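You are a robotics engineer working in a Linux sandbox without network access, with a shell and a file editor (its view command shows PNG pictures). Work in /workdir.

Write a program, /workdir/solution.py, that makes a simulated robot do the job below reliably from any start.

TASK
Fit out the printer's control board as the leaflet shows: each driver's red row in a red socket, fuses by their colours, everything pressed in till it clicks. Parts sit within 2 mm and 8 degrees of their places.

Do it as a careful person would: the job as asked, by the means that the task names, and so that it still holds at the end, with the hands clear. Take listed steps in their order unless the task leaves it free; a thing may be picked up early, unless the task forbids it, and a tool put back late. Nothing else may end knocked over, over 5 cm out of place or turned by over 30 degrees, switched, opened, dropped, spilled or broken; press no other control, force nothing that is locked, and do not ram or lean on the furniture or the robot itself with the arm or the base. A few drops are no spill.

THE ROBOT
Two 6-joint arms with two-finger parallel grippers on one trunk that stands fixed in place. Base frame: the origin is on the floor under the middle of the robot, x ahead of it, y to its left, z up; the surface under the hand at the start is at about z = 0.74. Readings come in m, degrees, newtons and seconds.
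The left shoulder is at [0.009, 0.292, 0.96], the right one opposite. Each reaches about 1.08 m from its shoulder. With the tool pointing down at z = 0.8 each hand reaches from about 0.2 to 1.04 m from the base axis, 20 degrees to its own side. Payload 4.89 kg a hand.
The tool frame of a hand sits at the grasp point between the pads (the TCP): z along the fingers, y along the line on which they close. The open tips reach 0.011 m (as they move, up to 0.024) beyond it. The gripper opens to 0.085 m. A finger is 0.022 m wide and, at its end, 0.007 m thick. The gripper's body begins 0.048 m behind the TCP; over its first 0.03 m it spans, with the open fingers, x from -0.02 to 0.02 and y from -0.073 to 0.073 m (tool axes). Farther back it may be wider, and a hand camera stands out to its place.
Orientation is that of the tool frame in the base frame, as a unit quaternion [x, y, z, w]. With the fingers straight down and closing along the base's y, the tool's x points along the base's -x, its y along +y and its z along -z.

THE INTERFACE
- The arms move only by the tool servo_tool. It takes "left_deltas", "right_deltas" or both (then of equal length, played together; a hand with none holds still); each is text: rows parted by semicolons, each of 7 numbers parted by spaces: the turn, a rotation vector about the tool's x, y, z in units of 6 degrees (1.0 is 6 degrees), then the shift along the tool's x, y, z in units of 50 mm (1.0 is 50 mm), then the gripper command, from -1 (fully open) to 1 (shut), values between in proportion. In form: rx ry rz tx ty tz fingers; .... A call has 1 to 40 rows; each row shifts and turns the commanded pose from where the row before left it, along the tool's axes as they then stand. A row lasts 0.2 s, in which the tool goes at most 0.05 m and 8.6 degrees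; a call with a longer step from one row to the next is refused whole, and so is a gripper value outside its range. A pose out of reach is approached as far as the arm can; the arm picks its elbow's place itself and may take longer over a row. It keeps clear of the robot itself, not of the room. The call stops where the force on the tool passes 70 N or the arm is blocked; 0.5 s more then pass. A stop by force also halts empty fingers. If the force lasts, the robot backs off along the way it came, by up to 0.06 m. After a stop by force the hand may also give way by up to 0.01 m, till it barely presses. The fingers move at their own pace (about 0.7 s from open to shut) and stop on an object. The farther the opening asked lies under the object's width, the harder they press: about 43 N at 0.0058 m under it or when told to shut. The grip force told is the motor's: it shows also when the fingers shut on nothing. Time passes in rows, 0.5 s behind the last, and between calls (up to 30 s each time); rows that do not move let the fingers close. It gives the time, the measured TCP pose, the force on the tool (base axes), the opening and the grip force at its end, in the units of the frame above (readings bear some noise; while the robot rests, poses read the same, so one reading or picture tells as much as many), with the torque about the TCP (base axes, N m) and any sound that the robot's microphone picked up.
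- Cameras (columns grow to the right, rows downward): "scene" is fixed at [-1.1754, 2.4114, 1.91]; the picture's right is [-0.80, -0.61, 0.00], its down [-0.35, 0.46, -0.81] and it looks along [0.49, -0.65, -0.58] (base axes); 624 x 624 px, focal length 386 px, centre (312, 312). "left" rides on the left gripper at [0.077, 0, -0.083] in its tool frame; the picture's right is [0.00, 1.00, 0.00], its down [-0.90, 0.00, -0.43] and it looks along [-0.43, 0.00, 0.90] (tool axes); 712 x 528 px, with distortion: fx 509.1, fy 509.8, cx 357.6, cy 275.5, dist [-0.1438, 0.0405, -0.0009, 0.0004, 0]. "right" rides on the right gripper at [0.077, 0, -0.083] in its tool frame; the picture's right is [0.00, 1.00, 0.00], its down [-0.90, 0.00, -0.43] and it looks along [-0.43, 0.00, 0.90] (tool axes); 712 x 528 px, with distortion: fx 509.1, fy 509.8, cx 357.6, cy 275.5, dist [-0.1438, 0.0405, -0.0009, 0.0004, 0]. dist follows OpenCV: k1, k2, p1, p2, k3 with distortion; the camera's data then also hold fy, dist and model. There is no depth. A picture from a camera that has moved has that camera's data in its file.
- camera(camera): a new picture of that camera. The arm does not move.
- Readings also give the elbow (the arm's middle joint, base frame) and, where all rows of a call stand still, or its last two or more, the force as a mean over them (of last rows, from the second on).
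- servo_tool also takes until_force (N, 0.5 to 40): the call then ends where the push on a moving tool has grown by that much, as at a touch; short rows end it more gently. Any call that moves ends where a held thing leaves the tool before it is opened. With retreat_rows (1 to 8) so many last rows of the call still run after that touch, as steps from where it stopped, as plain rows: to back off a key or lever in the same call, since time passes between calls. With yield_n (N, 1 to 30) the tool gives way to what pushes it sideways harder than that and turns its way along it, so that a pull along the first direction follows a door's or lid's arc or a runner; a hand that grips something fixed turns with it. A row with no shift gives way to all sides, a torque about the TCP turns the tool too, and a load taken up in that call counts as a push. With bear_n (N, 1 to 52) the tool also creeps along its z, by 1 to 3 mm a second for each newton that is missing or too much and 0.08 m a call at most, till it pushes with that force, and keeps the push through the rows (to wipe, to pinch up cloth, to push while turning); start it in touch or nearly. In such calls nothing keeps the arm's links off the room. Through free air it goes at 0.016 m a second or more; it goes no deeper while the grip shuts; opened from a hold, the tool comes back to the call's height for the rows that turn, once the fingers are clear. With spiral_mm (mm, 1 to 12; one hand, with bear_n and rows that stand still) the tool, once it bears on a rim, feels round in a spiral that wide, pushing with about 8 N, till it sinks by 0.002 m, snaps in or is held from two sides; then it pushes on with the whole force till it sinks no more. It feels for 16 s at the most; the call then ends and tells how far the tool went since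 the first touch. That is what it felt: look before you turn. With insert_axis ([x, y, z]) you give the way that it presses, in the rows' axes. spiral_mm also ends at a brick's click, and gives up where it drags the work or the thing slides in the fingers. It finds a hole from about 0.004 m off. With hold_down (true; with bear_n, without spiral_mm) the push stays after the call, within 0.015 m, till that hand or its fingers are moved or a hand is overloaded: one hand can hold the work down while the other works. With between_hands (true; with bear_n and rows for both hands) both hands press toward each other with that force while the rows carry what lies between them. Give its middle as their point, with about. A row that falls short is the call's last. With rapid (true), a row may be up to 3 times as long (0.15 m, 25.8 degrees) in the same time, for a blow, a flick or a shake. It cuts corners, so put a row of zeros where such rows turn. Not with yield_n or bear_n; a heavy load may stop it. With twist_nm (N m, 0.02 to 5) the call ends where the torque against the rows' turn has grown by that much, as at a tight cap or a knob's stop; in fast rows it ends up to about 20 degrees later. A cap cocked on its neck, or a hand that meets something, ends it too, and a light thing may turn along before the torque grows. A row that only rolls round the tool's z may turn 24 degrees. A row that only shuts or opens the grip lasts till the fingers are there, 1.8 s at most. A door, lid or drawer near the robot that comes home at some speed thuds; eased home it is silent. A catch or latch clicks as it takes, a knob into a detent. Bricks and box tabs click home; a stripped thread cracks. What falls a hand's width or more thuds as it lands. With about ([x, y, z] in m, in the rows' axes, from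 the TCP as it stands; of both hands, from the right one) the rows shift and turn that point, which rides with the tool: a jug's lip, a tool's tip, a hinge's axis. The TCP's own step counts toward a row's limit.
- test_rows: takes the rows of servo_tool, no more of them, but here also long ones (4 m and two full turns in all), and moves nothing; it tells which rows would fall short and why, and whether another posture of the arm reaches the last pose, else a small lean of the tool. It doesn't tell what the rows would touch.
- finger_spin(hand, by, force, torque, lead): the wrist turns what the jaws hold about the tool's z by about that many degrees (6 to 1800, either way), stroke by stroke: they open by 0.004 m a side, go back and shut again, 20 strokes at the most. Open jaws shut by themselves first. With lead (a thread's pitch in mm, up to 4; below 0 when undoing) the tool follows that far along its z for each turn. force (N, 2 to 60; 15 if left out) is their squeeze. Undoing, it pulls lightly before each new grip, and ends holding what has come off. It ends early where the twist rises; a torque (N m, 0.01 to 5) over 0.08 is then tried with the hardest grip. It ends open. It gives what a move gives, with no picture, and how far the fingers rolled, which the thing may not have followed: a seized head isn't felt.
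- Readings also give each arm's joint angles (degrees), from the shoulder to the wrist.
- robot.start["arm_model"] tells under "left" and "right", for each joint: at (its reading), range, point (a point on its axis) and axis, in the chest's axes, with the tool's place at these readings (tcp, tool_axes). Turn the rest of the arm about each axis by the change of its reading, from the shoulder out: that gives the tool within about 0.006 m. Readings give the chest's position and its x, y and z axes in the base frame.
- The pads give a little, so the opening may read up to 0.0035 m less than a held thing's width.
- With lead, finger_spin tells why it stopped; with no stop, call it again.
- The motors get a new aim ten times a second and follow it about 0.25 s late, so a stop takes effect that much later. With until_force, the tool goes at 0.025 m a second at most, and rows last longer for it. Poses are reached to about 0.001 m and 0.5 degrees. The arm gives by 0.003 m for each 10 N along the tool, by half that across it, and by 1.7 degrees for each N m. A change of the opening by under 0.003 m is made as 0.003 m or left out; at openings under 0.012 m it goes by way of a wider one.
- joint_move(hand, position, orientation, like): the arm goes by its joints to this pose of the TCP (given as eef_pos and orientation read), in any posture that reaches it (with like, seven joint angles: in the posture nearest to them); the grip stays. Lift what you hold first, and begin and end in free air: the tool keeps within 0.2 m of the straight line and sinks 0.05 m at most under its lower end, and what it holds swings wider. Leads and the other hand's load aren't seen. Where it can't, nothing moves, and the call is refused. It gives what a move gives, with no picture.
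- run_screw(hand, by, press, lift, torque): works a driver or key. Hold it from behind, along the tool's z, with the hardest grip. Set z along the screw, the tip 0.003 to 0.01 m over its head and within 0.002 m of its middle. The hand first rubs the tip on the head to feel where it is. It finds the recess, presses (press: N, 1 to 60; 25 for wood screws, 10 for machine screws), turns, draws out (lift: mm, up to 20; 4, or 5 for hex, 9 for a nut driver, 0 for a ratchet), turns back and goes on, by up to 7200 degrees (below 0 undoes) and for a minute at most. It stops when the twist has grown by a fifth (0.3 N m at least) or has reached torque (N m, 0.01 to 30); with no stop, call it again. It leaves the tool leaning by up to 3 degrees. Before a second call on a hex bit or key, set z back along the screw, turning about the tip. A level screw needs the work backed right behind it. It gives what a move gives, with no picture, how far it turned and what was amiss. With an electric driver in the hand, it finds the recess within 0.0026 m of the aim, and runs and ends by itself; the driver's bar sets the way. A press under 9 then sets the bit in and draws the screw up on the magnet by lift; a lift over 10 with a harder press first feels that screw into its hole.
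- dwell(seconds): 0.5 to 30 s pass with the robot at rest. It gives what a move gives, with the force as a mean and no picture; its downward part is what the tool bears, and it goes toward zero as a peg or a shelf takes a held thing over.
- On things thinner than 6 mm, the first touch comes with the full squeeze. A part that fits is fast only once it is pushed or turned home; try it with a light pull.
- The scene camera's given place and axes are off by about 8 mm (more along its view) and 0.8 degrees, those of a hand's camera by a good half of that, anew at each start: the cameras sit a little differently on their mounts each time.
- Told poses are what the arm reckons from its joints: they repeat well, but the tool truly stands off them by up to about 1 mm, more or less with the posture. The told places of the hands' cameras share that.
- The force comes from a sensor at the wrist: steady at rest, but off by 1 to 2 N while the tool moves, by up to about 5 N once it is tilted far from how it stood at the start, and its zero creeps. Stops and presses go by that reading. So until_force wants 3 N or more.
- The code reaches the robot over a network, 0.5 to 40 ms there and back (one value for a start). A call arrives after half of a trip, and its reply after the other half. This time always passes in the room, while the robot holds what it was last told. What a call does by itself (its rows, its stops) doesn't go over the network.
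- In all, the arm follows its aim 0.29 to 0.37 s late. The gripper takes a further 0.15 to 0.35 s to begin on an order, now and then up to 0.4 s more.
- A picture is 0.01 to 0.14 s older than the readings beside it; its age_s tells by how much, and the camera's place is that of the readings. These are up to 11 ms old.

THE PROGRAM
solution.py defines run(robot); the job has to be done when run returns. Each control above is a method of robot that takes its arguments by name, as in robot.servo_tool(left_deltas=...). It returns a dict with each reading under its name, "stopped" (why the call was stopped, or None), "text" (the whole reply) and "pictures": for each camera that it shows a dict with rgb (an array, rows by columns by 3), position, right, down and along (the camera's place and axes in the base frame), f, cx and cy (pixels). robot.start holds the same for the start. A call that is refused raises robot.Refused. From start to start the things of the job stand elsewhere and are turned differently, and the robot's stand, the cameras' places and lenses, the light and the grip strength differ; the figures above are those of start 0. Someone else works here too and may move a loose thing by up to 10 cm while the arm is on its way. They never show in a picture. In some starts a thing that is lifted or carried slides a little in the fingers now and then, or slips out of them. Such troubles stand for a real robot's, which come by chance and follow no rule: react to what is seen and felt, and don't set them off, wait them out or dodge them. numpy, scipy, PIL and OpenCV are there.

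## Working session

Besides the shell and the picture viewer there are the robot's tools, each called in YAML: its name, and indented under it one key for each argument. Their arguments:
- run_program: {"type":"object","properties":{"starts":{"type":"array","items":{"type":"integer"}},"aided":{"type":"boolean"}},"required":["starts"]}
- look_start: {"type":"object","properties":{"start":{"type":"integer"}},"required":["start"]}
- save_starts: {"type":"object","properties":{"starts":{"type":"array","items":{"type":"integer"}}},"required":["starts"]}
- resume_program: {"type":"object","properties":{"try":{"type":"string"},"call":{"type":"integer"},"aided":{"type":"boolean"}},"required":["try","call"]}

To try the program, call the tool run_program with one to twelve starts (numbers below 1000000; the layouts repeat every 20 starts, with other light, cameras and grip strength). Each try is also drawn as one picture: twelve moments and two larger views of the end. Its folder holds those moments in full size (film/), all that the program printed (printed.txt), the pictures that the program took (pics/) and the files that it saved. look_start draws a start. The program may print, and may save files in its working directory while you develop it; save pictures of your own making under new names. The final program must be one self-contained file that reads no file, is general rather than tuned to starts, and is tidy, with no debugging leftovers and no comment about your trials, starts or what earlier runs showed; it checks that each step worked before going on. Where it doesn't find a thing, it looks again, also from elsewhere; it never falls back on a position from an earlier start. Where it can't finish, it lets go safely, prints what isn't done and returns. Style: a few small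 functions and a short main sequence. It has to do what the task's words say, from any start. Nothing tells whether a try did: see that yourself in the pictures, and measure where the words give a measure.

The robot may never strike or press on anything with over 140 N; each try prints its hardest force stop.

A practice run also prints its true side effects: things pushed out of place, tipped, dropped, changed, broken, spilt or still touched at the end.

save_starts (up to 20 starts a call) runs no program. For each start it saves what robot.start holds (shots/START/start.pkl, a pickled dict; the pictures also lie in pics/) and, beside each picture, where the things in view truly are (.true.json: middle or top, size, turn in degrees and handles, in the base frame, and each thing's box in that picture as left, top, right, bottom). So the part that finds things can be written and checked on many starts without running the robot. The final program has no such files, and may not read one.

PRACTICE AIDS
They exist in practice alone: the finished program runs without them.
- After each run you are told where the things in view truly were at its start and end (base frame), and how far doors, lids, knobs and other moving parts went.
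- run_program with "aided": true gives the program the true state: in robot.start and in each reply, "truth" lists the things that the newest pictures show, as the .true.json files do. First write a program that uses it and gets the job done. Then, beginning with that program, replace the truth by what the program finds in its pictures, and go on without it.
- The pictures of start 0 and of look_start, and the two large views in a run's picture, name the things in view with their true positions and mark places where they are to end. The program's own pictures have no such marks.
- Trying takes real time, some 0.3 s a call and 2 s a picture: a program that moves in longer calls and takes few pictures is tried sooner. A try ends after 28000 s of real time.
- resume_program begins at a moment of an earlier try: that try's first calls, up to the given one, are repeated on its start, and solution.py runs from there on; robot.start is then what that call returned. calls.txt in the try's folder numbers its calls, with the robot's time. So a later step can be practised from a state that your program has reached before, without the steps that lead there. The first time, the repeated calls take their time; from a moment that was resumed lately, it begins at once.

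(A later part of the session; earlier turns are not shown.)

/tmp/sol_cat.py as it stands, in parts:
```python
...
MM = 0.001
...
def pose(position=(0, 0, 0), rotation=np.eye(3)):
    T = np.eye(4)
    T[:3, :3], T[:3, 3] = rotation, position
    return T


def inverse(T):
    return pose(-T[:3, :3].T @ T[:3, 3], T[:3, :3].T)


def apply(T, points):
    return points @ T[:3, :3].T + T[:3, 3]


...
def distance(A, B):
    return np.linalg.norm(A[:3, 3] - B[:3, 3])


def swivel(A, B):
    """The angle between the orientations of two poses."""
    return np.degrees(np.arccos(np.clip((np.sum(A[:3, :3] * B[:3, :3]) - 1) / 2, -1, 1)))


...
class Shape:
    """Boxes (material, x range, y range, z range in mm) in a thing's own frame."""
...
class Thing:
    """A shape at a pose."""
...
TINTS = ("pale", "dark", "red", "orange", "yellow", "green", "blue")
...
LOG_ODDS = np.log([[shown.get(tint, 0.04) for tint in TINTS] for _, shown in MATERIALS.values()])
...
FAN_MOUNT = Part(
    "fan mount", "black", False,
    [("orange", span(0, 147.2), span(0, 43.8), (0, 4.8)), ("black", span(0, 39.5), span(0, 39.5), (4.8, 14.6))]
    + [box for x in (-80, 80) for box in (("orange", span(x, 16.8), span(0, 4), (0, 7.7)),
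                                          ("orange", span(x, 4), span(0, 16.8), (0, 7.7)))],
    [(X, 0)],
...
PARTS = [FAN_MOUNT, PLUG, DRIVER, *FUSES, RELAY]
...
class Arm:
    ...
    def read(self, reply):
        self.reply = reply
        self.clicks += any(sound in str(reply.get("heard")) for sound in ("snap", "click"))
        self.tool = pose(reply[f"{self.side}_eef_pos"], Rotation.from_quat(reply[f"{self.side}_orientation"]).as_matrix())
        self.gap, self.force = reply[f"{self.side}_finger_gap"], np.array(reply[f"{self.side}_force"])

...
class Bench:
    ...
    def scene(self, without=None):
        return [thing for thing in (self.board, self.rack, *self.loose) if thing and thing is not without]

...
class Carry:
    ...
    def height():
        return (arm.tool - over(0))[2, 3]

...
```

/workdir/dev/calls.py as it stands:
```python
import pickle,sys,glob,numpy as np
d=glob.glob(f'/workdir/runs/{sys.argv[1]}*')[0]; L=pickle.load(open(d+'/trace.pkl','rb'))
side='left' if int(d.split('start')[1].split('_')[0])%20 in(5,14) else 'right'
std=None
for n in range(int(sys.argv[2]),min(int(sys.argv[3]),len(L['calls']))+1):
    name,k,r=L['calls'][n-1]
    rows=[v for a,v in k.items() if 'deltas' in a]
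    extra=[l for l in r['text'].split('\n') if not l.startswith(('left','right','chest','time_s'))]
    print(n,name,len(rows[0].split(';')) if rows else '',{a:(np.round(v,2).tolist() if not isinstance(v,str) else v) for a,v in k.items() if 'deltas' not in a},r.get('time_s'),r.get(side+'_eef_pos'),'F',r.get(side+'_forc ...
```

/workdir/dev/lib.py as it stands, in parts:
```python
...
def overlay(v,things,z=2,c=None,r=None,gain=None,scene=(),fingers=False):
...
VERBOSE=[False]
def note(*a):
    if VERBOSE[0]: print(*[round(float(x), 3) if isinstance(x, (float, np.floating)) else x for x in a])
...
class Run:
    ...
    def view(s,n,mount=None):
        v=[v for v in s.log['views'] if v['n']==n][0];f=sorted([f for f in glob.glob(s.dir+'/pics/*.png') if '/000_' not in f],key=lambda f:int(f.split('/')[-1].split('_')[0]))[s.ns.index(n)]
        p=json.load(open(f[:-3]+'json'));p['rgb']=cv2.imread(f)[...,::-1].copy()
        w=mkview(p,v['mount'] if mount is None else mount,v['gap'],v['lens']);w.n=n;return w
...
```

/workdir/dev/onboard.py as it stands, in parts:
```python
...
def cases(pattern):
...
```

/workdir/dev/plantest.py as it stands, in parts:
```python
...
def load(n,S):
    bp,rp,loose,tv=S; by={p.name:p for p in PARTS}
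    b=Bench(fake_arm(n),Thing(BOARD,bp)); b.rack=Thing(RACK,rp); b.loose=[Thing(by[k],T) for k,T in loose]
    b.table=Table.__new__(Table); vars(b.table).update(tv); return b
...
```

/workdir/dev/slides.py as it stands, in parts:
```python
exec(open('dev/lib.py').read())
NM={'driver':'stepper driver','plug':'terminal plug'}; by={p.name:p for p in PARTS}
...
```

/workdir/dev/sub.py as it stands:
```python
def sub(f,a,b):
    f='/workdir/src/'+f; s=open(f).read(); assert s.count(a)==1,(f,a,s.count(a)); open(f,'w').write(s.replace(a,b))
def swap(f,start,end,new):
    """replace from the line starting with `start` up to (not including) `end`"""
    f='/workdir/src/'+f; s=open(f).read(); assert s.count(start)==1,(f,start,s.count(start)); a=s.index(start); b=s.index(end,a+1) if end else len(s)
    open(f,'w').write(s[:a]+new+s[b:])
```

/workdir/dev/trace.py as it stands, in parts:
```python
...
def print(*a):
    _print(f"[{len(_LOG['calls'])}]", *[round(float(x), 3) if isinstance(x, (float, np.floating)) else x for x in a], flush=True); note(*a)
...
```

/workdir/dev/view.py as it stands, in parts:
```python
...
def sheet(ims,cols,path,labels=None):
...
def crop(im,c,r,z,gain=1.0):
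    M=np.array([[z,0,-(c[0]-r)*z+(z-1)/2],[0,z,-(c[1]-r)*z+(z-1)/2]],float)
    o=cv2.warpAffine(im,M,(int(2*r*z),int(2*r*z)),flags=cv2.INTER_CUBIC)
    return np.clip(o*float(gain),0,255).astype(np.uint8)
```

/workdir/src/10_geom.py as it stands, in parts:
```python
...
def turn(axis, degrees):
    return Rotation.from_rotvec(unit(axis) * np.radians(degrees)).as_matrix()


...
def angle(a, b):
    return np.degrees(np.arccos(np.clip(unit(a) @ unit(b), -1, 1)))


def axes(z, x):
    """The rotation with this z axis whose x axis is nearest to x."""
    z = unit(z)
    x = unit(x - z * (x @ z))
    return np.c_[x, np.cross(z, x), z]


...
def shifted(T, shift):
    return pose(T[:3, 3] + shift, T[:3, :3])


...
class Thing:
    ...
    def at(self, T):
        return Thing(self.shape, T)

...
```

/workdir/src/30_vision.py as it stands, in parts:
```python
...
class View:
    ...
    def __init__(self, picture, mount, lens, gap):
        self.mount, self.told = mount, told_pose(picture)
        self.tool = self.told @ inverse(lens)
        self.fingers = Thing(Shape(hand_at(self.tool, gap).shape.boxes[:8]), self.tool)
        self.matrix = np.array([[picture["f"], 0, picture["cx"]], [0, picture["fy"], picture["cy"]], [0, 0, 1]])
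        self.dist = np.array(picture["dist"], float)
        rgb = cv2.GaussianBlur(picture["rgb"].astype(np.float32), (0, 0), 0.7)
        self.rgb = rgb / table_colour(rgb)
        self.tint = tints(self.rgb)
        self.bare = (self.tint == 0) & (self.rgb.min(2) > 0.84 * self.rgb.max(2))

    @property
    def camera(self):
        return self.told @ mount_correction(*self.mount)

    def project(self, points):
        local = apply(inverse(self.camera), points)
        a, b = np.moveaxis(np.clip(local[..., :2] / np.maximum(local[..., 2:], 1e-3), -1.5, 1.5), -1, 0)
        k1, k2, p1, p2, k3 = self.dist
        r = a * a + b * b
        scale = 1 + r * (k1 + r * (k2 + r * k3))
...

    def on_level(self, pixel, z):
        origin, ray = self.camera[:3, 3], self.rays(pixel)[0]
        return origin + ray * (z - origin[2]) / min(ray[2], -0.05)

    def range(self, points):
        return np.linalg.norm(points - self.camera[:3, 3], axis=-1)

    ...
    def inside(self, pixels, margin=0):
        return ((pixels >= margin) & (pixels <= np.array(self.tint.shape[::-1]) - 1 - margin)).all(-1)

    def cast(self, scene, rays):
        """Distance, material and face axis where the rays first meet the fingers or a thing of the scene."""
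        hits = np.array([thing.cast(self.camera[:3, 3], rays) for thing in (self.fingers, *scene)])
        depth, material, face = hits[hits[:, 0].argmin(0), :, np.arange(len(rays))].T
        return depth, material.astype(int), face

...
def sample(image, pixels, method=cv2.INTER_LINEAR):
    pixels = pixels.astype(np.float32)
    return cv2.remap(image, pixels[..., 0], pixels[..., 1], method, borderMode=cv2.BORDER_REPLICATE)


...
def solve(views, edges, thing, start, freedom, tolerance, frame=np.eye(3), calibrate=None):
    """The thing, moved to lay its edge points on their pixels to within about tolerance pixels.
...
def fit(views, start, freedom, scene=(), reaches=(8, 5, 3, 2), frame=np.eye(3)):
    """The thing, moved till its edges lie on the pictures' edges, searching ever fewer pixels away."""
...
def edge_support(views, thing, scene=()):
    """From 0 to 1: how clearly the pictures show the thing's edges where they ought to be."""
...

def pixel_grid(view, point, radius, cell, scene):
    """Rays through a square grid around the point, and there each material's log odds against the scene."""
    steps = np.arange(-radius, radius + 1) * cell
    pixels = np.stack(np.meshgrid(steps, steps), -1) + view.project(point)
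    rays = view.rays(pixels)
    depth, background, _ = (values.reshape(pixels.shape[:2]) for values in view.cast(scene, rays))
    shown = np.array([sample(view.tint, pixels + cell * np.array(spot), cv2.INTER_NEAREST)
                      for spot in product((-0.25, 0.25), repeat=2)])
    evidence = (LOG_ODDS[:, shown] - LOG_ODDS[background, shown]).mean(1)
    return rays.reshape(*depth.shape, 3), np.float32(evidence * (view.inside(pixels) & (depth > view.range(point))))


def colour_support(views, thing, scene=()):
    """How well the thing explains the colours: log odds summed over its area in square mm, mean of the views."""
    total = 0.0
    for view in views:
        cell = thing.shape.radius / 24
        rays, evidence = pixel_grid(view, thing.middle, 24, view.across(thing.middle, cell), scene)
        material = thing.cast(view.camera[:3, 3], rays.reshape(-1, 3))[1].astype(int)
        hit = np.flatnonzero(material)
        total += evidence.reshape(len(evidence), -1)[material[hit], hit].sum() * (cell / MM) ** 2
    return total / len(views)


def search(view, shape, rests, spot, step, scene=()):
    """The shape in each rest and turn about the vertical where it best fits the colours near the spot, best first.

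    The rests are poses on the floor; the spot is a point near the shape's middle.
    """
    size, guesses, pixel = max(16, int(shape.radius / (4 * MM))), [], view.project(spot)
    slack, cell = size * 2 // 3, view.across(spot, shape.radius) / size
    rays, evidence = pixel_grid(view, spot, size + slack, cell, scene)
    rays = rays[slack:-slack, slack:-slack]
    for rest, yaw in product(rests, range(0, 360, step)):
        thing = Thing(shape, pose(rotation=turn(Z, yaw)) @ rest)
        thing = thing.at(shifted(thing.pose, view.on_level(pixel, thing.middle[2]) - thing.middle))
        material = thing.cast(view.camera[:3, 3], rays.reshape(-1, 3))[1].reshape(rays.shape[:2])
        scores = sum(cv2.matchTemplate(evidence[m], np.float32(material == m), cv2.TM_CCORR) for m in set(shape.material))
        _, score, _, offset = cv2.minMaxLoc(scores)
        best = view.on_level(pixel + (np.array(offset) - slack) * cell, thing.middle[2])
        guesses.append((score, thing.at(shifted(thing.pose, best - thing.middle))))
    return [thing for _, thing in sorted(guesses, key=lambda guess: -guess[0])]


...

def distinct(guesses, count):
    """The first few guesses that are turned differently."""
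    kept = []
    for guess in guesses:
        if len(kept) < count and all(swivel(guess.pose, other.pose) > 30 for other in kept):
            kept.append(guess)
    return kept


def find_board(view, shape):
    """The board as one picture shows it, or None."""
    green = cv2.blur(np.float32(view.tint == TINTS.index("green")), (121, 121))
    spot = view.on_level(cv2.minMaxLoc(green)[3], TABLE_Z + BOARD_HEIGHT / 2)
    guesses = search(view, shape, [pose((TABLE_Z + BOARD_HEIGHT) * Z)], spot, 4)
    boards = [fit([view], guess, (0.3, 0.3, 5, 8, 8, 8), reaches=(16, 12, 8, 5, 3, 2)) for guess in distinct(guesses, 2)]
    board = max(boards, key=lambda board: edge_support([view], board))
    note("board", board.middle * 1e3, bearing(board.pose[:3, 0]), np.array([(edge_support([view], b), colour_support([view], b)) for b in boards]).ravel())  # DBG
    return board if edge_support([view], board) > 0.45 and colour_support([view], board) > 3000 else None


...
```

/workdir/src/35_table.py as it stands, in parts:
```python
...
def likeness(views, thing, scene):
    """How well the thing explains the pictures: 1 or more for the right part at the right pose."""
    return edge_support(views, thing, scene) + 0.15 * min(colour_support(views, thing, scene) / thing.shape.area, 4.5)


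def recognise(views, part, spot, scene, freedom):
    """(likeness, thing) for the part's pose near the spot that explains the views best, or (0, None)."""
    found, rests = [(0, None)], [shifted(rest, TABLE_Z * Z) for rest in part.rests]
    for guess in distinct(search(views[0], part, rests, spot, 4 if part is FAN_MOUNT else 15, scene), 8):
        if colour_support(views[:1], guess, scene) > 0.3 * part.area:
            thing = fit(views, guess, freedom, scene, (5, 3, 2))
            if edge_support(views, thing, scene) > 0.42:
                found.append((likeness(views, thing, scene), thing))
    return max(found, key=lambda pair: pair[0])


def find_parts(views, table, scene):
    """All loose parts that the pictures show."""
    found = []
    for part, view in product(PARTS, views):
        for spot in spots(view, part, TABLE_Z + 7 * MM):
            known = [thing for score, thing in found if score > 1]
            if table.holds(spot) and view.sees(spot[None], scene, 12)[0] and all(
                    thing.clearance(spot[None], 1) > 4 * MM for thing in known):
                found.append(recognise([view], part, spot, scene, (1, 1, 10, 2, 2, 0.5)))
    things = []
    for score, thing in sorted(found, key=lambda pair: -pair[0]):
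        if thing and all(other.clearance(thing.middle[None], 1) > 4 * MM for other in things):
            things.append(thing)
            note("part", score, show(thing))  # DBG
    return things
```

```bash
cd /workdir; python3 dev/slides.py '020_*' '024_*' '025_*' 2>&1 | tail -40; python3 dev/calls.py 025_start12 505 510 200; python3 dev/calls.py 025_start12 556 560 200; python3 dev/calls.py 025_start12 708 713 200
```

```text
2 524 relay true [-0.8  0.7  0.6] tilt 0 fit [ 1.3 -0.3 -2. ] 3.5 support 0.24 -> 0.46 tool tilt 12
2 665 fan mount true [ 1.2 -1.   0.2] tilt 0 fit [ 0.3 -0.7  0.1] 0.3 support 0.46 -> 0.46 tool tilt 0
5 520 yellow fuse true [ 2.1 -0.7  1.2] tilt 1 fit [0.5 0.9 0.5] 0.2 support 0.75 -> 0.74 tool tilt 12
5 625 plug true [ 0.1  0.5 -0.2] tilt 1 fit [-0.4 -0.2  0.1] 0.8 support 0.32 -> 0.34 tool tilt 0
5 672 plug true [-2.3  0.4 -0.4] tilt 1 fit [-2.1 -0.2 -0.3] 2.1 support 0.15 -> 0.39 tool tilt 0
5 738 plug true [ 0.8 -0.2 -0.2] tilt 0 fit [-0.1 -0.   0. ] 1.9 support 0.32 -> 0.34 tool tilt 0
5 823 plug true [ 0.5  0.2 -0.9] tilt 4 fit [-1.2  0.2  0.9] 1.0 support 0.43 -> 0.44 tool tilt 0
7 514 red fuse true [-2.6  0.1 -0.7] tilt 2 fit [-1.2  0.6 -0.7] 0.0 support 0.64 -> 0.64 tool tilt 9
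7 718 plug true [ 1.4 -0.5  2.6] tilt 0 fit [0.6 1.  0.5] 0.1 support 0.64 -> 0.65 tool tilt 1
7 767 plug true [ 0.8 -0.3  0.3] tilt 5 fit [-0.4  0.6 -0.2] 0.0 support 0.58 -> 0.58 tool tilt 0
9 316 driver true [-2.1  0.7  0.2] tilt 1 fit [-2.7  0.   0.3] 0.7 support 0.21 -> 0.59 tool tilt 1
9 709 relay true [ 0.4 -1.5  0.1] tilt 1 fit [-3.   0.2  3.5] 2.2 support 0.36 -> 0.65 tool tilt 12
3 73 driver true [-0.5 -1.5  1.9] tilt 0 fit [-0.2 -0.1 -0.2] 0.0 support 0.63 -> 0.63 tool tilt 0
12 135 driver true [ 2.   1.7 -0.5] tilt 0 fit [0.2 0.2 0.1] 0.1 support 0.56 -> 0.56 tool tilt 3
12 222 driver true [ 1.9  1.7 -0.3] tilt 0 fit [0.  0.2 0. ] 0.1 support 0.54 -> 0.54 tool tilt 0
12 323 driver true [1.4 2.2 0.1] tilt 0 fit [-0.   0.2 -0. ] 0.2 support 0.60 -> 0.60 tool tilt 1
12 135 driver true [ 2.   1.7 -0.5] tilt 0 fit [0.2 0.2 0.1] 0.1 support 0.56 -> 0.56 tool tilt 3
12 222 driver true [ 1.9  1.7 -0.3] tilt 0 fit [0.  0.2 0. ] 0.1 support 0.54 -> 0.54 tool tilt 0
12 323 driver true [1.4 2.2 0.1] tilt 0 fit [-0.   0.2 -0. ] 0.2 support 0.60 -> 0.60 tool tilt 1
15 117 driver true [ 1.3 -0.3  2.7] tilt 0 fit [ 1.1 -0.   0.8] 0.1 support 0.57 -> 0.57 tool tilt 0
15 309 driver true [ 1.4 -0.1  2.3] tilt 0 fit [ 1.2 -0.   0.8] 0.3 support 0.63 -> 0.63 tool tilt 0
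6 122 driver true [ 0.7  0.4 -0.1] tilt 1 fit [ 0.6 -0.   0.4] 14.2 support 0.42 -> 0.58 tool tilt 0
6 175 driver true [-0.6 -0.4  0.7] tilt 1 fit [ 1.2 -0.  -2.8] 2.1 support 0.44 -> 0.50 tool tilt 1
6 339 driver true [0.2 0.  0.8] tilt 1 fit [-0.  0. -0.] 0.1 support 0.47 -> 0.47 tool tilt 0
94 [[-1.14 -1.23 -0.72  0.34  0.  ]
 [ 0.33 -0.07  0.11  0.59  0.  ]
 [ 1.77  1.74  1.34  0.75  1.  ]]
505 servo_tool 1 {} 1288.7 [0.7427, -0.4187, 0.7669] F [-0.9, 0.3, 0.6] gap 0.0191 45.3 [] []
506 dwell  {'seconds': 0.5} 1289.7 [0.7427, -0.4187, 0.7669] F [-0.5, 0.2, 0.6] gap 0.0191 45.2 [] []
507 servo_tool 5 {} 1291.3 [0.7427, -0.4183, 0.788] F [-0.8, 0.5, -0.5] gap 0.0191 44.5 [] []
508 servo_tool 40 {} 1300.1 [0.7539, -0.1418, 0.7955] F [-0.5, 0.3, -0.2] gap 0.0191 45.0 [] []
509 servo_tool 28 {} 1303.9 [0.7589, -0.0227, 0.777] F [0.1, 0.2, -0.3] gap 0.0 33.7 ['stopped in row 17 (right hand): the held thing left the tool; the commanded pose is now the measured one'] []
510 servo_tool 10 {} 1306.5 [0.759, -0.0224, 0.8717] F [-0.3, 0.6, -0.6] gap 0.0 33.8 [] []
556 servo_tool 1 {} 1430.5 [0.6462, -0.0456, 0.7566] F [0.7, 3.1, -0.9] gap 0.0187 45.1 [] []
557 dwell  {'seconds': 0.5} 1431.6 [0.6462, -0.0456, 0.7566] F [0.6, 3.1, -0.9] gap 0.0187 44.4 [] []
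558 servo_tool 5 {} 1433.2 [0.6458, -0.0462, 0.7666] F [0.2, 2.8, -0.5] gap 0.0187 44.7 [] []
559 servo_tool 34 {} 1438.2 [0.7911, -0.0276, 0.8103] F [-0.9, 1.2, -0.1] gap 0.0 33.3 ['stopped in row 22 (right hand): the held thing left the tool; the commanded pose is now the measured one'] []
560 servo_tool 8 {} 1440.4 [0.7912, -0.0276, 0.8772] F [-0.6, 0.9, -0.4] gap 0.0 34.4 [] []
708 servo_tool 29 {'until_force': 4} 1853.0 [0.6762, -0.1927, 0.7677] F [-0.5, 0.9, 0.5] gap 0.0472 0.0 [] []
709 servo_tool 1 {} 1854.5 [0.6763, -0.1927, 0.7679] F [-0.6, 0.9, 1.2] gap 0.0402 44.8 [] []
710 dwell  {'seconds': 0.5} 1855.5 [0.6763, -0.1927, 0.7679] F [-0.5, 0.6, 0.7] gap 0.0402 44.6 [] []
711 servo_tool 5 {} 1857.1 [0.6766, -0.1928, 0.793] F [-0.1, 0.8, 0.2] gap 0.0398 0.8 [] []
712 servo_tool 19 {} 1857.6 [0.6767, -0.1927, 0.7932] F [-0.3, 0.6, 0.0] gap 0.0 27.2 ['stopped in row 1 (right hand): the held thing left the tool; the commanded pose is now the measured one'] []
713 servo_tool 9 {} 1860.0 [0.6762, -0.1928, 0.8722] F [0.0, 0.6, -0.3] gap 0.0 28.0 [] []
```

```bash
cd /workdir; cat > dev/slips.py <<'E'
import glob,sys,pickle
for d in sorted(sum([glob.glob('runs/'+p) for p in sys.argv[1:]],[])):
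    try: L=pickle.load(open(d+'/trace.pkl','rb'))
    except Exception as e: continue
    n=open(d+'/notes.txt').read() if glob.glob(d+'/notes.txt') else ''
    s=[k+1 for k,c in enumerate(L['calls']) if 'left the tool' in str(c[2].get('stopped'))]
    if n.count('closed'): print(d[5:],'lifts',n.count('] closed'),'slips',s, 'empty',n.count('not in the fingers'))
E
python3 dev/slips.py '01*' '02*'
```

```text
011_start0 lifts 3 slips [105] empty 0
016_start0 lifts 29 slips [134, 279, 380, 425, 1070, 1338] empty 2
019_start2 lifts 34 slips [] empty 1
019_start7 lifts 31 slips [638, 683] empty 2
020_start2 lifts 26 slips [] empty 1
020_start5 lifts 28 slips [] empty 1
020_start7 lifts 26 slips [74] empty 2
020_start9 lifts 24 slips [128, 553, 646] empty 3
024_start11 lifts 19 slips [81, 263, 293] empty 3
024_start13 lifts 21 slips [] empty 1
024_start14 lifts 23 slips [] empty 0
024_start17 lifts 28 slips [] empty 1
024_start3 lifts 22 slips [150, 421] empty 3
024_start8 lifts 25 slips [] empty 0
025_start1 lifts 15 slips [] empty 0
025_start10 lifts 8 slips [134] empty 1
025_start12 lifts 25 slips [509, 559, 712] empty 3
025_start15 lifts 11 slips [] empty 0
025_start4 lifts 5 slips [] empty 1
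025_start6 lifts 13 slips [] empty 0
```

```bash
cd /workdir; python3 dev/onboard.py '02[45]_*'
```

```text
53 11
```

View /workdir/v/a.png

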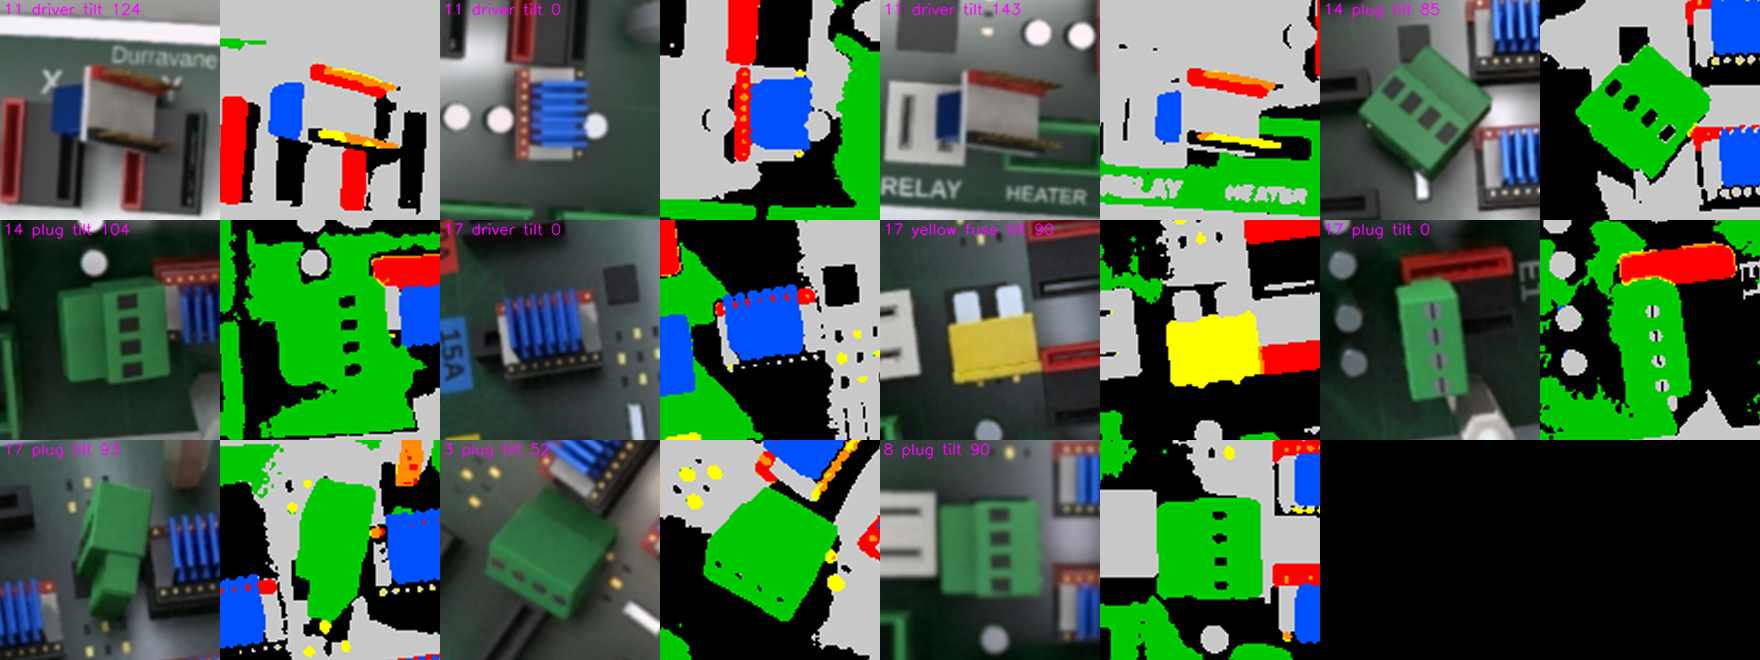

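```bash
cd /workdir; cp -r src bak/src_025; cat dev/sub.py; cat > /tmp/ed.py <<'E'
exec(open('dev/sub.py').read())
f='src/30_vision.py'
sub(f,'''        self.bare = (self.tint == 0) & (self.rgb.min(2) > 0.84 * self.rgb.max(2))
''','''        self.bare = (self.tint == 0) & (self.rgb.min(2) > 0.84 * self.rgb.max(2))
        self.changed = None
''')
swap(f,'def pixel_grid','def colour_support','''def changes(view, earlier, board):
    """The pixels that look unlike those of an earlier view from the same place, shadows aside."""
    pixels = np.stack(np.meshgrid(*map(np.arange, view.tint.shape[::-1])), -1)
    then = sample(earlier.rgb, pixels)
    return then


def pixel_grid(view, point, radius, cell, scene):
    """Rays through a square grid around the point, and there each material's log odds against the scene."""
    steps = np.arange(-radius, radius + 1) * cell
    pixels = np.stack(np.meshgrid(steps, steps), -1) + view.project(point)
    rays = view.rays(pixels)
    depth, background, _ = (values.reshape(pixels.shape[:2]) for values in view.cast(scene, rays))
    samples = np.concatenate([pixels + cell * np.array(spot) for spot in product((-0.25, 0.25), repeat=2)])
    shown = sample(view.tint, samples, cv2.INTER_NEAREST).reshape(4, *depth.shape)
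    usual = LOG_ODDS[background, shown] if view.changed is None else 0.5 - 4.5 * sample(view.changed, samples).reshape(shown.shape)
    evidence = (LOG_ODDS[:, shown] - usual).mean(1)
    return rays.reshape(*depth.shape, 3), np.float32(evidence * (view.inside(pixels) & (depth > view.range(point) - 5 * MM)))


''')
E
python3 /tmp/ed.py; cat > /tmp/t.py <<'E'
exec(open('dev/onboard.py').read().split("if __name__")[0])
ims=[];lab=[];C=[]
for R,drop,prev,nt,t in cases('02[45]_*'):
    if t and (t['centre'][2]>0.785 or drop.shape is FAN_MOUNT):
        C.append((R.dir.split('/')[-1],drop.shape.name,prev[3]['ns'],nt[3]['ns'],t,nt[2][0]))
        print(R.start,drop.shape.name,t['centre'],t['tilt'],len(nt[3]['ns']),[ (round(distance(R.view(a).tool,R.view(b).tool)*1e3,2),round(swivel(R.view(a).tool,R.view(b).tool),2)) for a,b in zip(prev[3]['ns'],nt[3]['ns'])])
    elif t: print('   table',R.start,drop.shape.name,t['centre'][2],t['tilt'])
pickle.dump(C,open('dev/onboard.pkl','wb'))
E
python3 /tmp/t.py | awk '/table/{printf "%s %s %s %s|", $2,$3,$(NF-1),$NF; next}{print "\n" $0}'
```

```text
def sub(f,a,b):
    f='/workdir/src/'+f; s=open(f).read(); assert s.count(a)==1,(f,a,s.count(a)); open(f,'w').write(s.replace(a,b))
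def swap(f,start,end,new):
    """replace from the line starting with `start` up to (not including) `end`"""
    f='/workdir/src/'+f; s=open(f).read(); assert s.count(start)==1,(f,start,s.count(start)); a=s.index(start); b=s.index(end,a+1) if end else len(s)
    open(f,'w').write(s[:a]+new+s[b:])

11 driver [0.875, -0.149, 0.809] 124 2 [(np.float64(1.9), np.float64(0.31)), (np.float64(1.69), np.float64(0.16))]

11 driver [0.837, -0.242, 0.804] 0 2 [(np.float64(2.02), np.float64(0.44)), (np.float64(1.64), np.float64(0.34))]
11 driver 0.747 102|
11 driver [0.819, -0.209, 0.814] 143 2 [(np.float64(1.54), np.float64(0.62)), (np.float64(1.34), np.float64(0.64))]
11 yellow 0.002 88|11 plug 0.746 90|11 plug 0.746 90|
11 fan mount [0.846, -0.219, 0.827] 16 2 [(np.float64(1.78), np.float64(0.23)), (np.float64(1.7), np.float64(0.21))]
13 blue 0.002 88|13 plug 0.746 90|
13 fan mount [0.826, -0.185, 0.813] 4 3 [(np.float64(1.79), np.float64(0.54)), (np.float64(1.83), np.float64(0.54)), (np.float64(2.98), np.float64(0.55))]
14 red 0.749 88|14 blue 0.749 88|14 yellow 0.742 88|
14 plug [0.685, 0.581, 0.801] 85 3 [(np.float64(0.82), np.float64(0.48)), (np.float64(1.06), np.float64(0.46)), (np.float64(1.04), np.float64(0.41))]

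14 plug [0.761, 0.513, 0.806] 104 3 [(np.float64(1.02), np.float64(0.36)), (np.float64(1.07), np.float64(0.36)), (np.float64(1.25), np.float64(0.35))]

14 fan mount [0.675, 0.469, 0.747] 0 3 [(np.float64(0.97), np.float64(0.39)), (np.float64(1.05), np.float64(0.38)), (np.float64(0.87), np.float64(0.14))]
17 driver 0.747 102|17 driver 0.747 102|
17 driver [0.793, -0.074, 0.805] 0 3 [(np.float64(1.87), np.float64(0.39)), (np.float64(1.33), np.float64(0.39)), (np.float64(1.69), np.float64(0.42))]
17 red 0.742 88|17 blue 0.748 93|
17 yellow fuse [0.802, -0.137, 0.797] 90 3 [(np.float64(0.89), np.float64(0.54)), (np.float64(1.0), np.float64(0.55)), (np.float64(0.89), np.float64(0.29))]
17 relay 0.748 90|
17 plug [0.809, -0.184, 0.813] 0 3 [(np.float64(0.84), np.float64(0.28)), (np.float64(0.5), np.float64(0.29)), (np.float64(0.5), np.float64(0.33))]

17 plug [0.815, -0.064, 0.805] 93 3 [(np.float64(0.67), np.float64(0.18)), (np.float64(1.01), np.float64(0.18)), (np.float64(0.88), np.float64(0.53))]

17 fan mount [0.788, -0.105, 0.821] 5 3 [(np.float64(1.39), np.float64(0.42)), (np.float64(1.66), np.float64(0.43)), (np.float64(2.23), np.float64(0.65))]
3 blue 0.742 88|3 yellow 0.742 88|
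3 plug [0.825, -0.106, 0.801] 52 3 [(np.float64(1.65), np.float64(0.3)), (np.float64(0.76), np.float64(0.31)), (np.float64(0.79), np.float64(0.33))]
3 plug 0.746 90|
3 fan mount [0.82, -0.179, 0.817] 13 3 [(np.float64(1.06), np.float64(0.28)), (np.float64(1.15), np.float64(0.26)), (np.float64(0.63), np.float64(0.24))]
8 red 0.742 88|8 blue 0.742 88|8 yellow 0.742 88|8 relay 0.008 90|8 plug 0.01 90|
8 plug [0.839, -0.175, 0.8] 90 3 [(np.float64(1.0), np.float64(0.42)), (np.float64(0.81), np.float64(0.4)), (np.float64(1.44), np.float64(0.38))]

8 fan mount [0.732, -0.165, 0.752] 4 3 [(np.float64(1.19), np.float64(0.25)), (np.float64(1.1), np.float64(0.23)), (np.float64(1.12), np.float64(0.25))]
12 driver 0.747 102|12 driver 0.747 102|12 red 0.742 88|12 relay 0.748 90|12 plug 0.746 90|12 plug 0.746 90|12 driver 0.747 102|12 driver 0.747 102|12 red 0.742 88|12 relay 0.748 90|12 plug 0.746 90|12 plug 0.746 90|Traceback (most recent call last):
  File "/tmp/ed.py", line 3, in <module>
    sub(f,'''        self.bare = (self.tint == 0) & (self.rgb.min(2) > 0.84 * self.rgb.max(2))
    ~~~^^^^^^^^^^^^^^^^^^^^^^^^^^^^^^^^^^^^^^^^^^^^^^^^^^^^^^^^^^^^^^^^^^^^^^^^^^^^^^^^^^^^^^^
    ''','''        self.bare = (self.tint == 0) & (self.rgb.min(2) > 0.84 * self.rgb.max(2))
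    ^^^^^^^^^^^^^^^^^^^^^^^^^^^^^^^^^^^^^^^^^^^^^^^^^^^^^^^^^^^^^^^^^^^^^^^^^^^^^^^^^^^^^^^^
            self.changed = None
            ^^^^^^^^^^^^^^^^^^^
    ''')
    ^^^^
  File "<string>", line 2, in sub
FileNotFoundError: [Errno 2] No such file or directory: '/workdir/src/src/30_vision.py'
```

```bash
cd /workdir; cat > /tmp/ed.py <<'E'
exec(open('dev/sub.py').read())
f='30_vision.py'
sub(f,'''        self.bare = (self.tint == 0) & (self.rgb.min(2) > 0.84 * self.rgb.max(2))
''','''        self.bare = (self.tint == 0) & (self.rgb.min(2) > 0.84 * self.rgb.max(2))
        self.changed = None
''')
sub(f,'''    def on_level(self, pixel, z):
        origin, ray = self.camera[:3, 3], self.rays(pixel)[0]
        return origin + ray * (z - origin[2]) / min(ray[2], -0.05)
''','''    def on_level(self, pixels, z):
        origin, rays = self.camera[:3, 3], self.rays(pixels).reshape(*np.shape(pixels)[:-1], 3)
        return origin + rays * (z - origin[2]) / np.minimum(rays[..., 2:], -0.05)
''')
swap(f,'def pixel_grid','def colour_support','''def changes(view, board, earlier, earlier_board):
    """Where a view of the board differs from an earlier one from the same side by more than a shadow would."""
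    pixels = np.stack(np.meshgrid(*map(np.arange, view.tint.shape[::-1])), -1)
    points = apply(earlier_board.pose @ inverse(board.pose), view.on_level(pixels, board.pose[2, 3] + 6 * MM))
    now, then = (np.log(cv2.blur(rgb, (3, 3)) + 0.06) for rgb in (view.rgb, sample(earlier.rgb, earlier.project(points))))
    differences = []
    for shift in product((-1, 0, 1), repeat=2):
        ratio = now - np.roll(then, shift, (0, 1))
        differences.append(np.linalg.norm(ratio - np.clip(ratio.mean(2, keepdims=True), -0.3, 0.1), axis=2))
    return np.float32(np.clip(np.min(differences, axis=0) / 0.15 - 0.5, 0, 1))


def pixel_grid(view, point, radius, cell, scene):
    """Rays through a square grid around the point, and there each material's log odds against the background."""
    steps = np.arange(-radius, radius + 1) * cell
    pixels = np.stack(np.meshgrid(steps, steps), -1) + view.project(point)
    rays = view.rays(pixels)
    depth, background, _ = (values.reshape(pixels.shape[:2]) for values in view.cast(scene, rays))
    shown = np.array([sample(view.tint, pixels + cell * np.array(spot), cv2.INTER_NEAREST)
                      for spot in product((-0.25, 0.25), repeat=2)])
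    usual = LOG_ODDS[background, shown] if view.changed is None else 1 - 4 * sample(view.changed, pixels)
    evidence = (LOG_ODDS[:, shown] - usual).mean(1)
    return rays.reshape(*depth.shape, 3), np.float32(evidence * (view.inside(pixels) & (depth > view.range(point))))


''')
E
python3 /tmp/ed.py; cat > /tmp/t.py <<'E'
exec(open('dev/lib.py').read())
by={p.name:p for p in PARTS}
C=pickle.load(open('dev/onboard.pkl','rb')); ims=[];lab=[]
for run,name,ns0,ns1,t,b in C:
    if name=='fan mount': continue
    R=Run(run); board=Thing(Shape(b[1]),b[2]); v=R.view(ns1[0]); e=R.view(ns0[0]); t0=time.time()
    ch=changes(v,board,e,board); c=v.project(np.array(t['centre']))
    ims+=[overlay(v,[],z=1,c=c,r=100),crop(np.uint8(np.dstack([ch*255]*3)),c,100,1)]; lab+=[f"{R.start} {name}",'']
print(time.time()-t0)
sheet(ims,8,'v/a.png',lab)
E
python3 /tmp/t.py
```

```text
0.196685791015625
```

View /workdir/v/a.png

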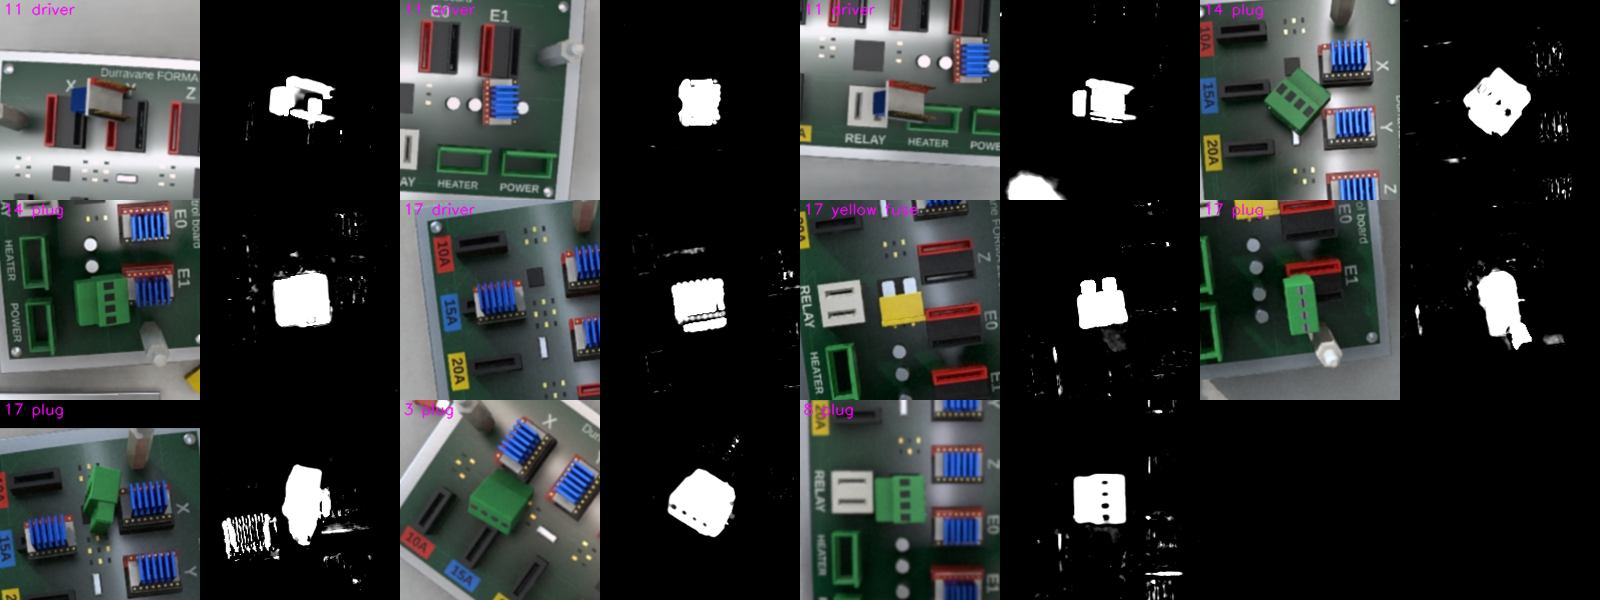

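```bash
cd /workdir; cat > /tmp/ed.py <<'E'
exec(open('dev/sub.py').read())
f='30_vision.py'
swap(f,'def search(','def distinct','''def search(views, shape, rests, spot, step, scene=()):
    """The shape in each rest and turn about the vertical where it best fits the colours near the spot, best first.

    The spot is near the shape's middle. With one view the shape stays at the height of the rest.
    """
    size, guesses = max(16, int(shape.radius / (4 * MM))), []
    slack = size * 2 // 3
    grids = [(view.camera[:3, 3], *pixel_grid(view, spot, size + slack, view.across(spot, shape.radius) / size, scene))
             for view in views]
    for rest, yaw in product(rests, range(0, 360, step)):
        thing, total, lines = Thing(shape, pose(rotation=turn(Z, yaw)) @ rest), 0, []
        for eye, rays, evidence in grids:
            window = rays[slack:-slack, slack:-slack]
            material = thing.on([(eye, window[size, size])]).cast(eye, window.reshape(-1, 3))[1].reshape(window.shape[:2])
            scores = sum(cv2.matchTemplate(evidence[m], np.float32(material == m), cv2.TM_CCORR) for m in set(shape.material))
            _, score, _, (column, row) = cv2.minMaxLoc(scores)
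            total += score
            lines.append((eye, rays[row + size, column + size]))
        guesses.append((total, thing.on(lines)))
    return [thing for _, thing in sorted(guesses, key=lambda guess: -guess[0])]


def spots(view, part, level):
    """The middles, on that level, of the patches of about the part's size that have changed, or else have its tint."""
    mask = view.tint == TINTS.index(part.tint) if view.changed is None else view.changed > 0.5
    mask = cv2.morphologyEx(np.uint8(mask), cv2.MORPH_CLOSE, np.ones((3, 3)))
    _, _, stats, centres = cv2.connectedComponentsWithStats(cv2.morphologyEx(mask, cv2.MORPH_OPEN, np.ones((3, 3))))
    return [spot for area, spot in zip(stats[1:, 4], view.on_level(centres, level)[1:])
            if 0.22 * part.patch < area / view.across(spot, MM) ** 2 < 2.5 * part.area]


''')
sub(f,'guesses = search(view, shape,','guesses = search([view], shape,')
sub('10_geom.py','''    @property
    def middle(self):''','''    def on(self, lines):
        """The thing with its middle where the lines (point, direction) cross. On a single line it keeps its height."""
        across = [(np.eye(3) - np.outer(way, way), point - self.middle) for point, way in lines]
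        shift = np.linalg.solve(sum(A for A, _ in across) + 1e-4 * np.outer(Z, Z), sum(A @ gap for A, gap in across))
        return self.at(shifted(self.pose, shift))

    @property
    def middle(self):''')
f='35_table.py'
sub(f,'distinct(search(views[0], part','distinct(search(views[:1], part')
sub(f,'def find_parts','''def recognise_askew(views, part, spot, scene):
    """The same for a part that may lie at any height and in any attitude."""
    ups = [up for up in product(range(-2, 3), repeat=3) if max(np.abs(up)) == 2 and (up[2] == 2 or part is not FAN_MOUNT)]
    rests = [pose(spot - R @ part.middle, R) for R in (axes(up, np.array([0.3, 0.5, 0.8])).T for up in ups)]
    guesses = distinct(search(views, part, rests, spot, 4 if part is FAN_MOUNT else 15, scene), 12)
    reaches = (16, 12, 8, 5, 3, 2) if part is FAN_MOUNT else (8, 5, 3, 2)
    things = [fit(views, guess, (10, 10, 10, 3, 3, 3), scene, reaches) for guess in guesses]
    note("askew", np.array([(edge_support(views, t, scene), likeness(views, t, scene)) for t in things]).T)  # DBG
    return max([(0, None)] + [(likeness(views, thing, scene), thing) for thing in things if edge_support(views, thing, scene) > 0.35],
               key=lambda pair: pair[0])


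def find_parts''')
E
python3 /tmp/ed.py; cat > dev/askew.py <<'E'
exec(open('dev/lib.py').read())
by={p.name:p for p in PARTS}
C=pickle.load(open('dev/onboard.pkl','rb')); ims=[];lab=[]; VERBOSE[0]=len(sys.argv)>2
np.set_printoptions(precision=2)
for k,(run,name,ns0,ns1,t,b) in enumerate(C):
    if k not in eval(sys.argv[1]): continue
    R=Run(run); board=Thing(Shape(b[1]),b[2]); V=[R.view(n) for n in ns1]; t0=time.time(); part=by[name]
    for v,n in zip(V,ns0): v.changed=changes(v,board,R.view(n),board)
    S=[s for s in spots(V[0],part,board.pose[2,3]+0.01)]
    spot=min(S,key=lambda s:np.linalg.norm(s-t['centre']),default=None)
    if spot is None: print(k,'no spot'); continue
    sc,th=recognise_askew(V,part,spot,[board])
    print(k,R.start,name,len(S),'spot',(spot-t['centre'])*1e3,'score %.2f'%sc,th and ((th.middle-t['centre'])*1e3,round(angle(th.pose[:3,2],Z)),t['tilt'],round(edge_support(V,th,[board]),2)),'%.0fs'%(time.time()-t0))
    for v in V[-2:]:
        big=part is FAN_MOUNT
        ims+=[overlay(v,[th] if th else [],z=0.5 if big else 2,c=v.project(np.array(t['centre'])),r=220 if big else 55,scene=[board])]; lab+=[f"{k} {name}"]
sheet(ims,8,'v/a.png',lab)
E
python3 dev/askew.py 'range(20)'
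```

```text
0 11 driver 9 spot [ 1.28  1.29 -5.31] score 0.87 (array([-0.17, -0.23,  0.01]), 123, 124, np.float64(0.61)) 16s
1 11 driver 8 spot [-0.85  0.32 -0.31] score 1.03 (array([-1.03, -0.2 ,  1.16]), 1, 0, np.float64(0.68)) 16s
2 11 driver 8 spot [ -1.2   -4.71 -10.31] score 0.90 (array([-0.88, -0.61,  0.88]), 143, 143, np.float64(0.61)) 16s
3 11 fan mount 1 spot [  0.28 -11.89 -23.31] score 0.93 (array([-0.75,  0.03,  1.73]), 16, 16, np.float64(0.69)) 15s
4 13 fan mount 3 spot [-0.2   0.05 -8.84] score 0.85 (array([ 0.41, -0.79,  1.98]), 4, 4, np.float64(0.55)) 26s
5 14 plug 5 spot [-0.05 -2.15  2.71] score 0.96 (array([-0.73, -1.46, -0.95]), 78, 85, np.float64(0.55)) 21s
6 14 plug 8 spot [ 1.03  0.27 -2.29] score 1.03 (array([0.39, 0.43, 0.78]), 102, 104, np.float64(0.66)) 22s
7 14 fan mount 1 spot [-0.35  5.05 56.71] score 0.87 (array([0.48, 0.28, 2.48]), 1, 0, np.float64(0.61)) 23s
8 17 driver 4 spot [-0.61 -1.18 -0.95] score 1.00 (array([-0.58, -0.22,  0.75]), 1, 0, np.float64(0.68)) 23s
9 17 yellow fuse 7 spot [-0.23 -1.46  7.05] score 1.30 (array([ 0.14, -0.59,  0.55]), 91, 90, np.float64(0.9)) 12s
10 17 plug 1 spot [ 0.63 -5.52 -8.95] score 1.05 (array([-0.43, -0.75,  0.7 ]), 1, 0, np.float64(0.77)) 18s
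11 17 plug 3 spot [ 1.75 -1.03 -0.95] score 1.04 (array([ 0.09, -0.34, -0.04]), 92, 93, np.float64(0.64)) 18s
12 17 fan mount 2 spot [ -1.17  -7.14 -16.95] score 1.00 (array([-0.53, -0.37,  1.48]), 5, 5, np.float64(0.69)) 24s
13 3 plug 2 spot [ 0.22 -2.18  2.89] score 1.02 (array([ 0.44, -0.52,  0.09]), 48, 52, np.float64(0.52)) 22s
14 3 fan mount 3 spot [  1.1    2.13 -13.11] score 0.94 (array([ 1.03, -0.09,  2.12]), 13, 13, np.float64(0.6)) 29s
15 8 plug 5 spot [-0.14  0.99  3.38] score 0.97 (array([0.06, 0.42, 0.94]), 89, 90, np.float64(0.54)) 21s
16 8 fan mount 1 spot [ 6.77 27.19 51.38] score 0.94 (array([ 0.23,  1.08, -0.21]), 5, 4, np.float64(0.58)) 27s
```

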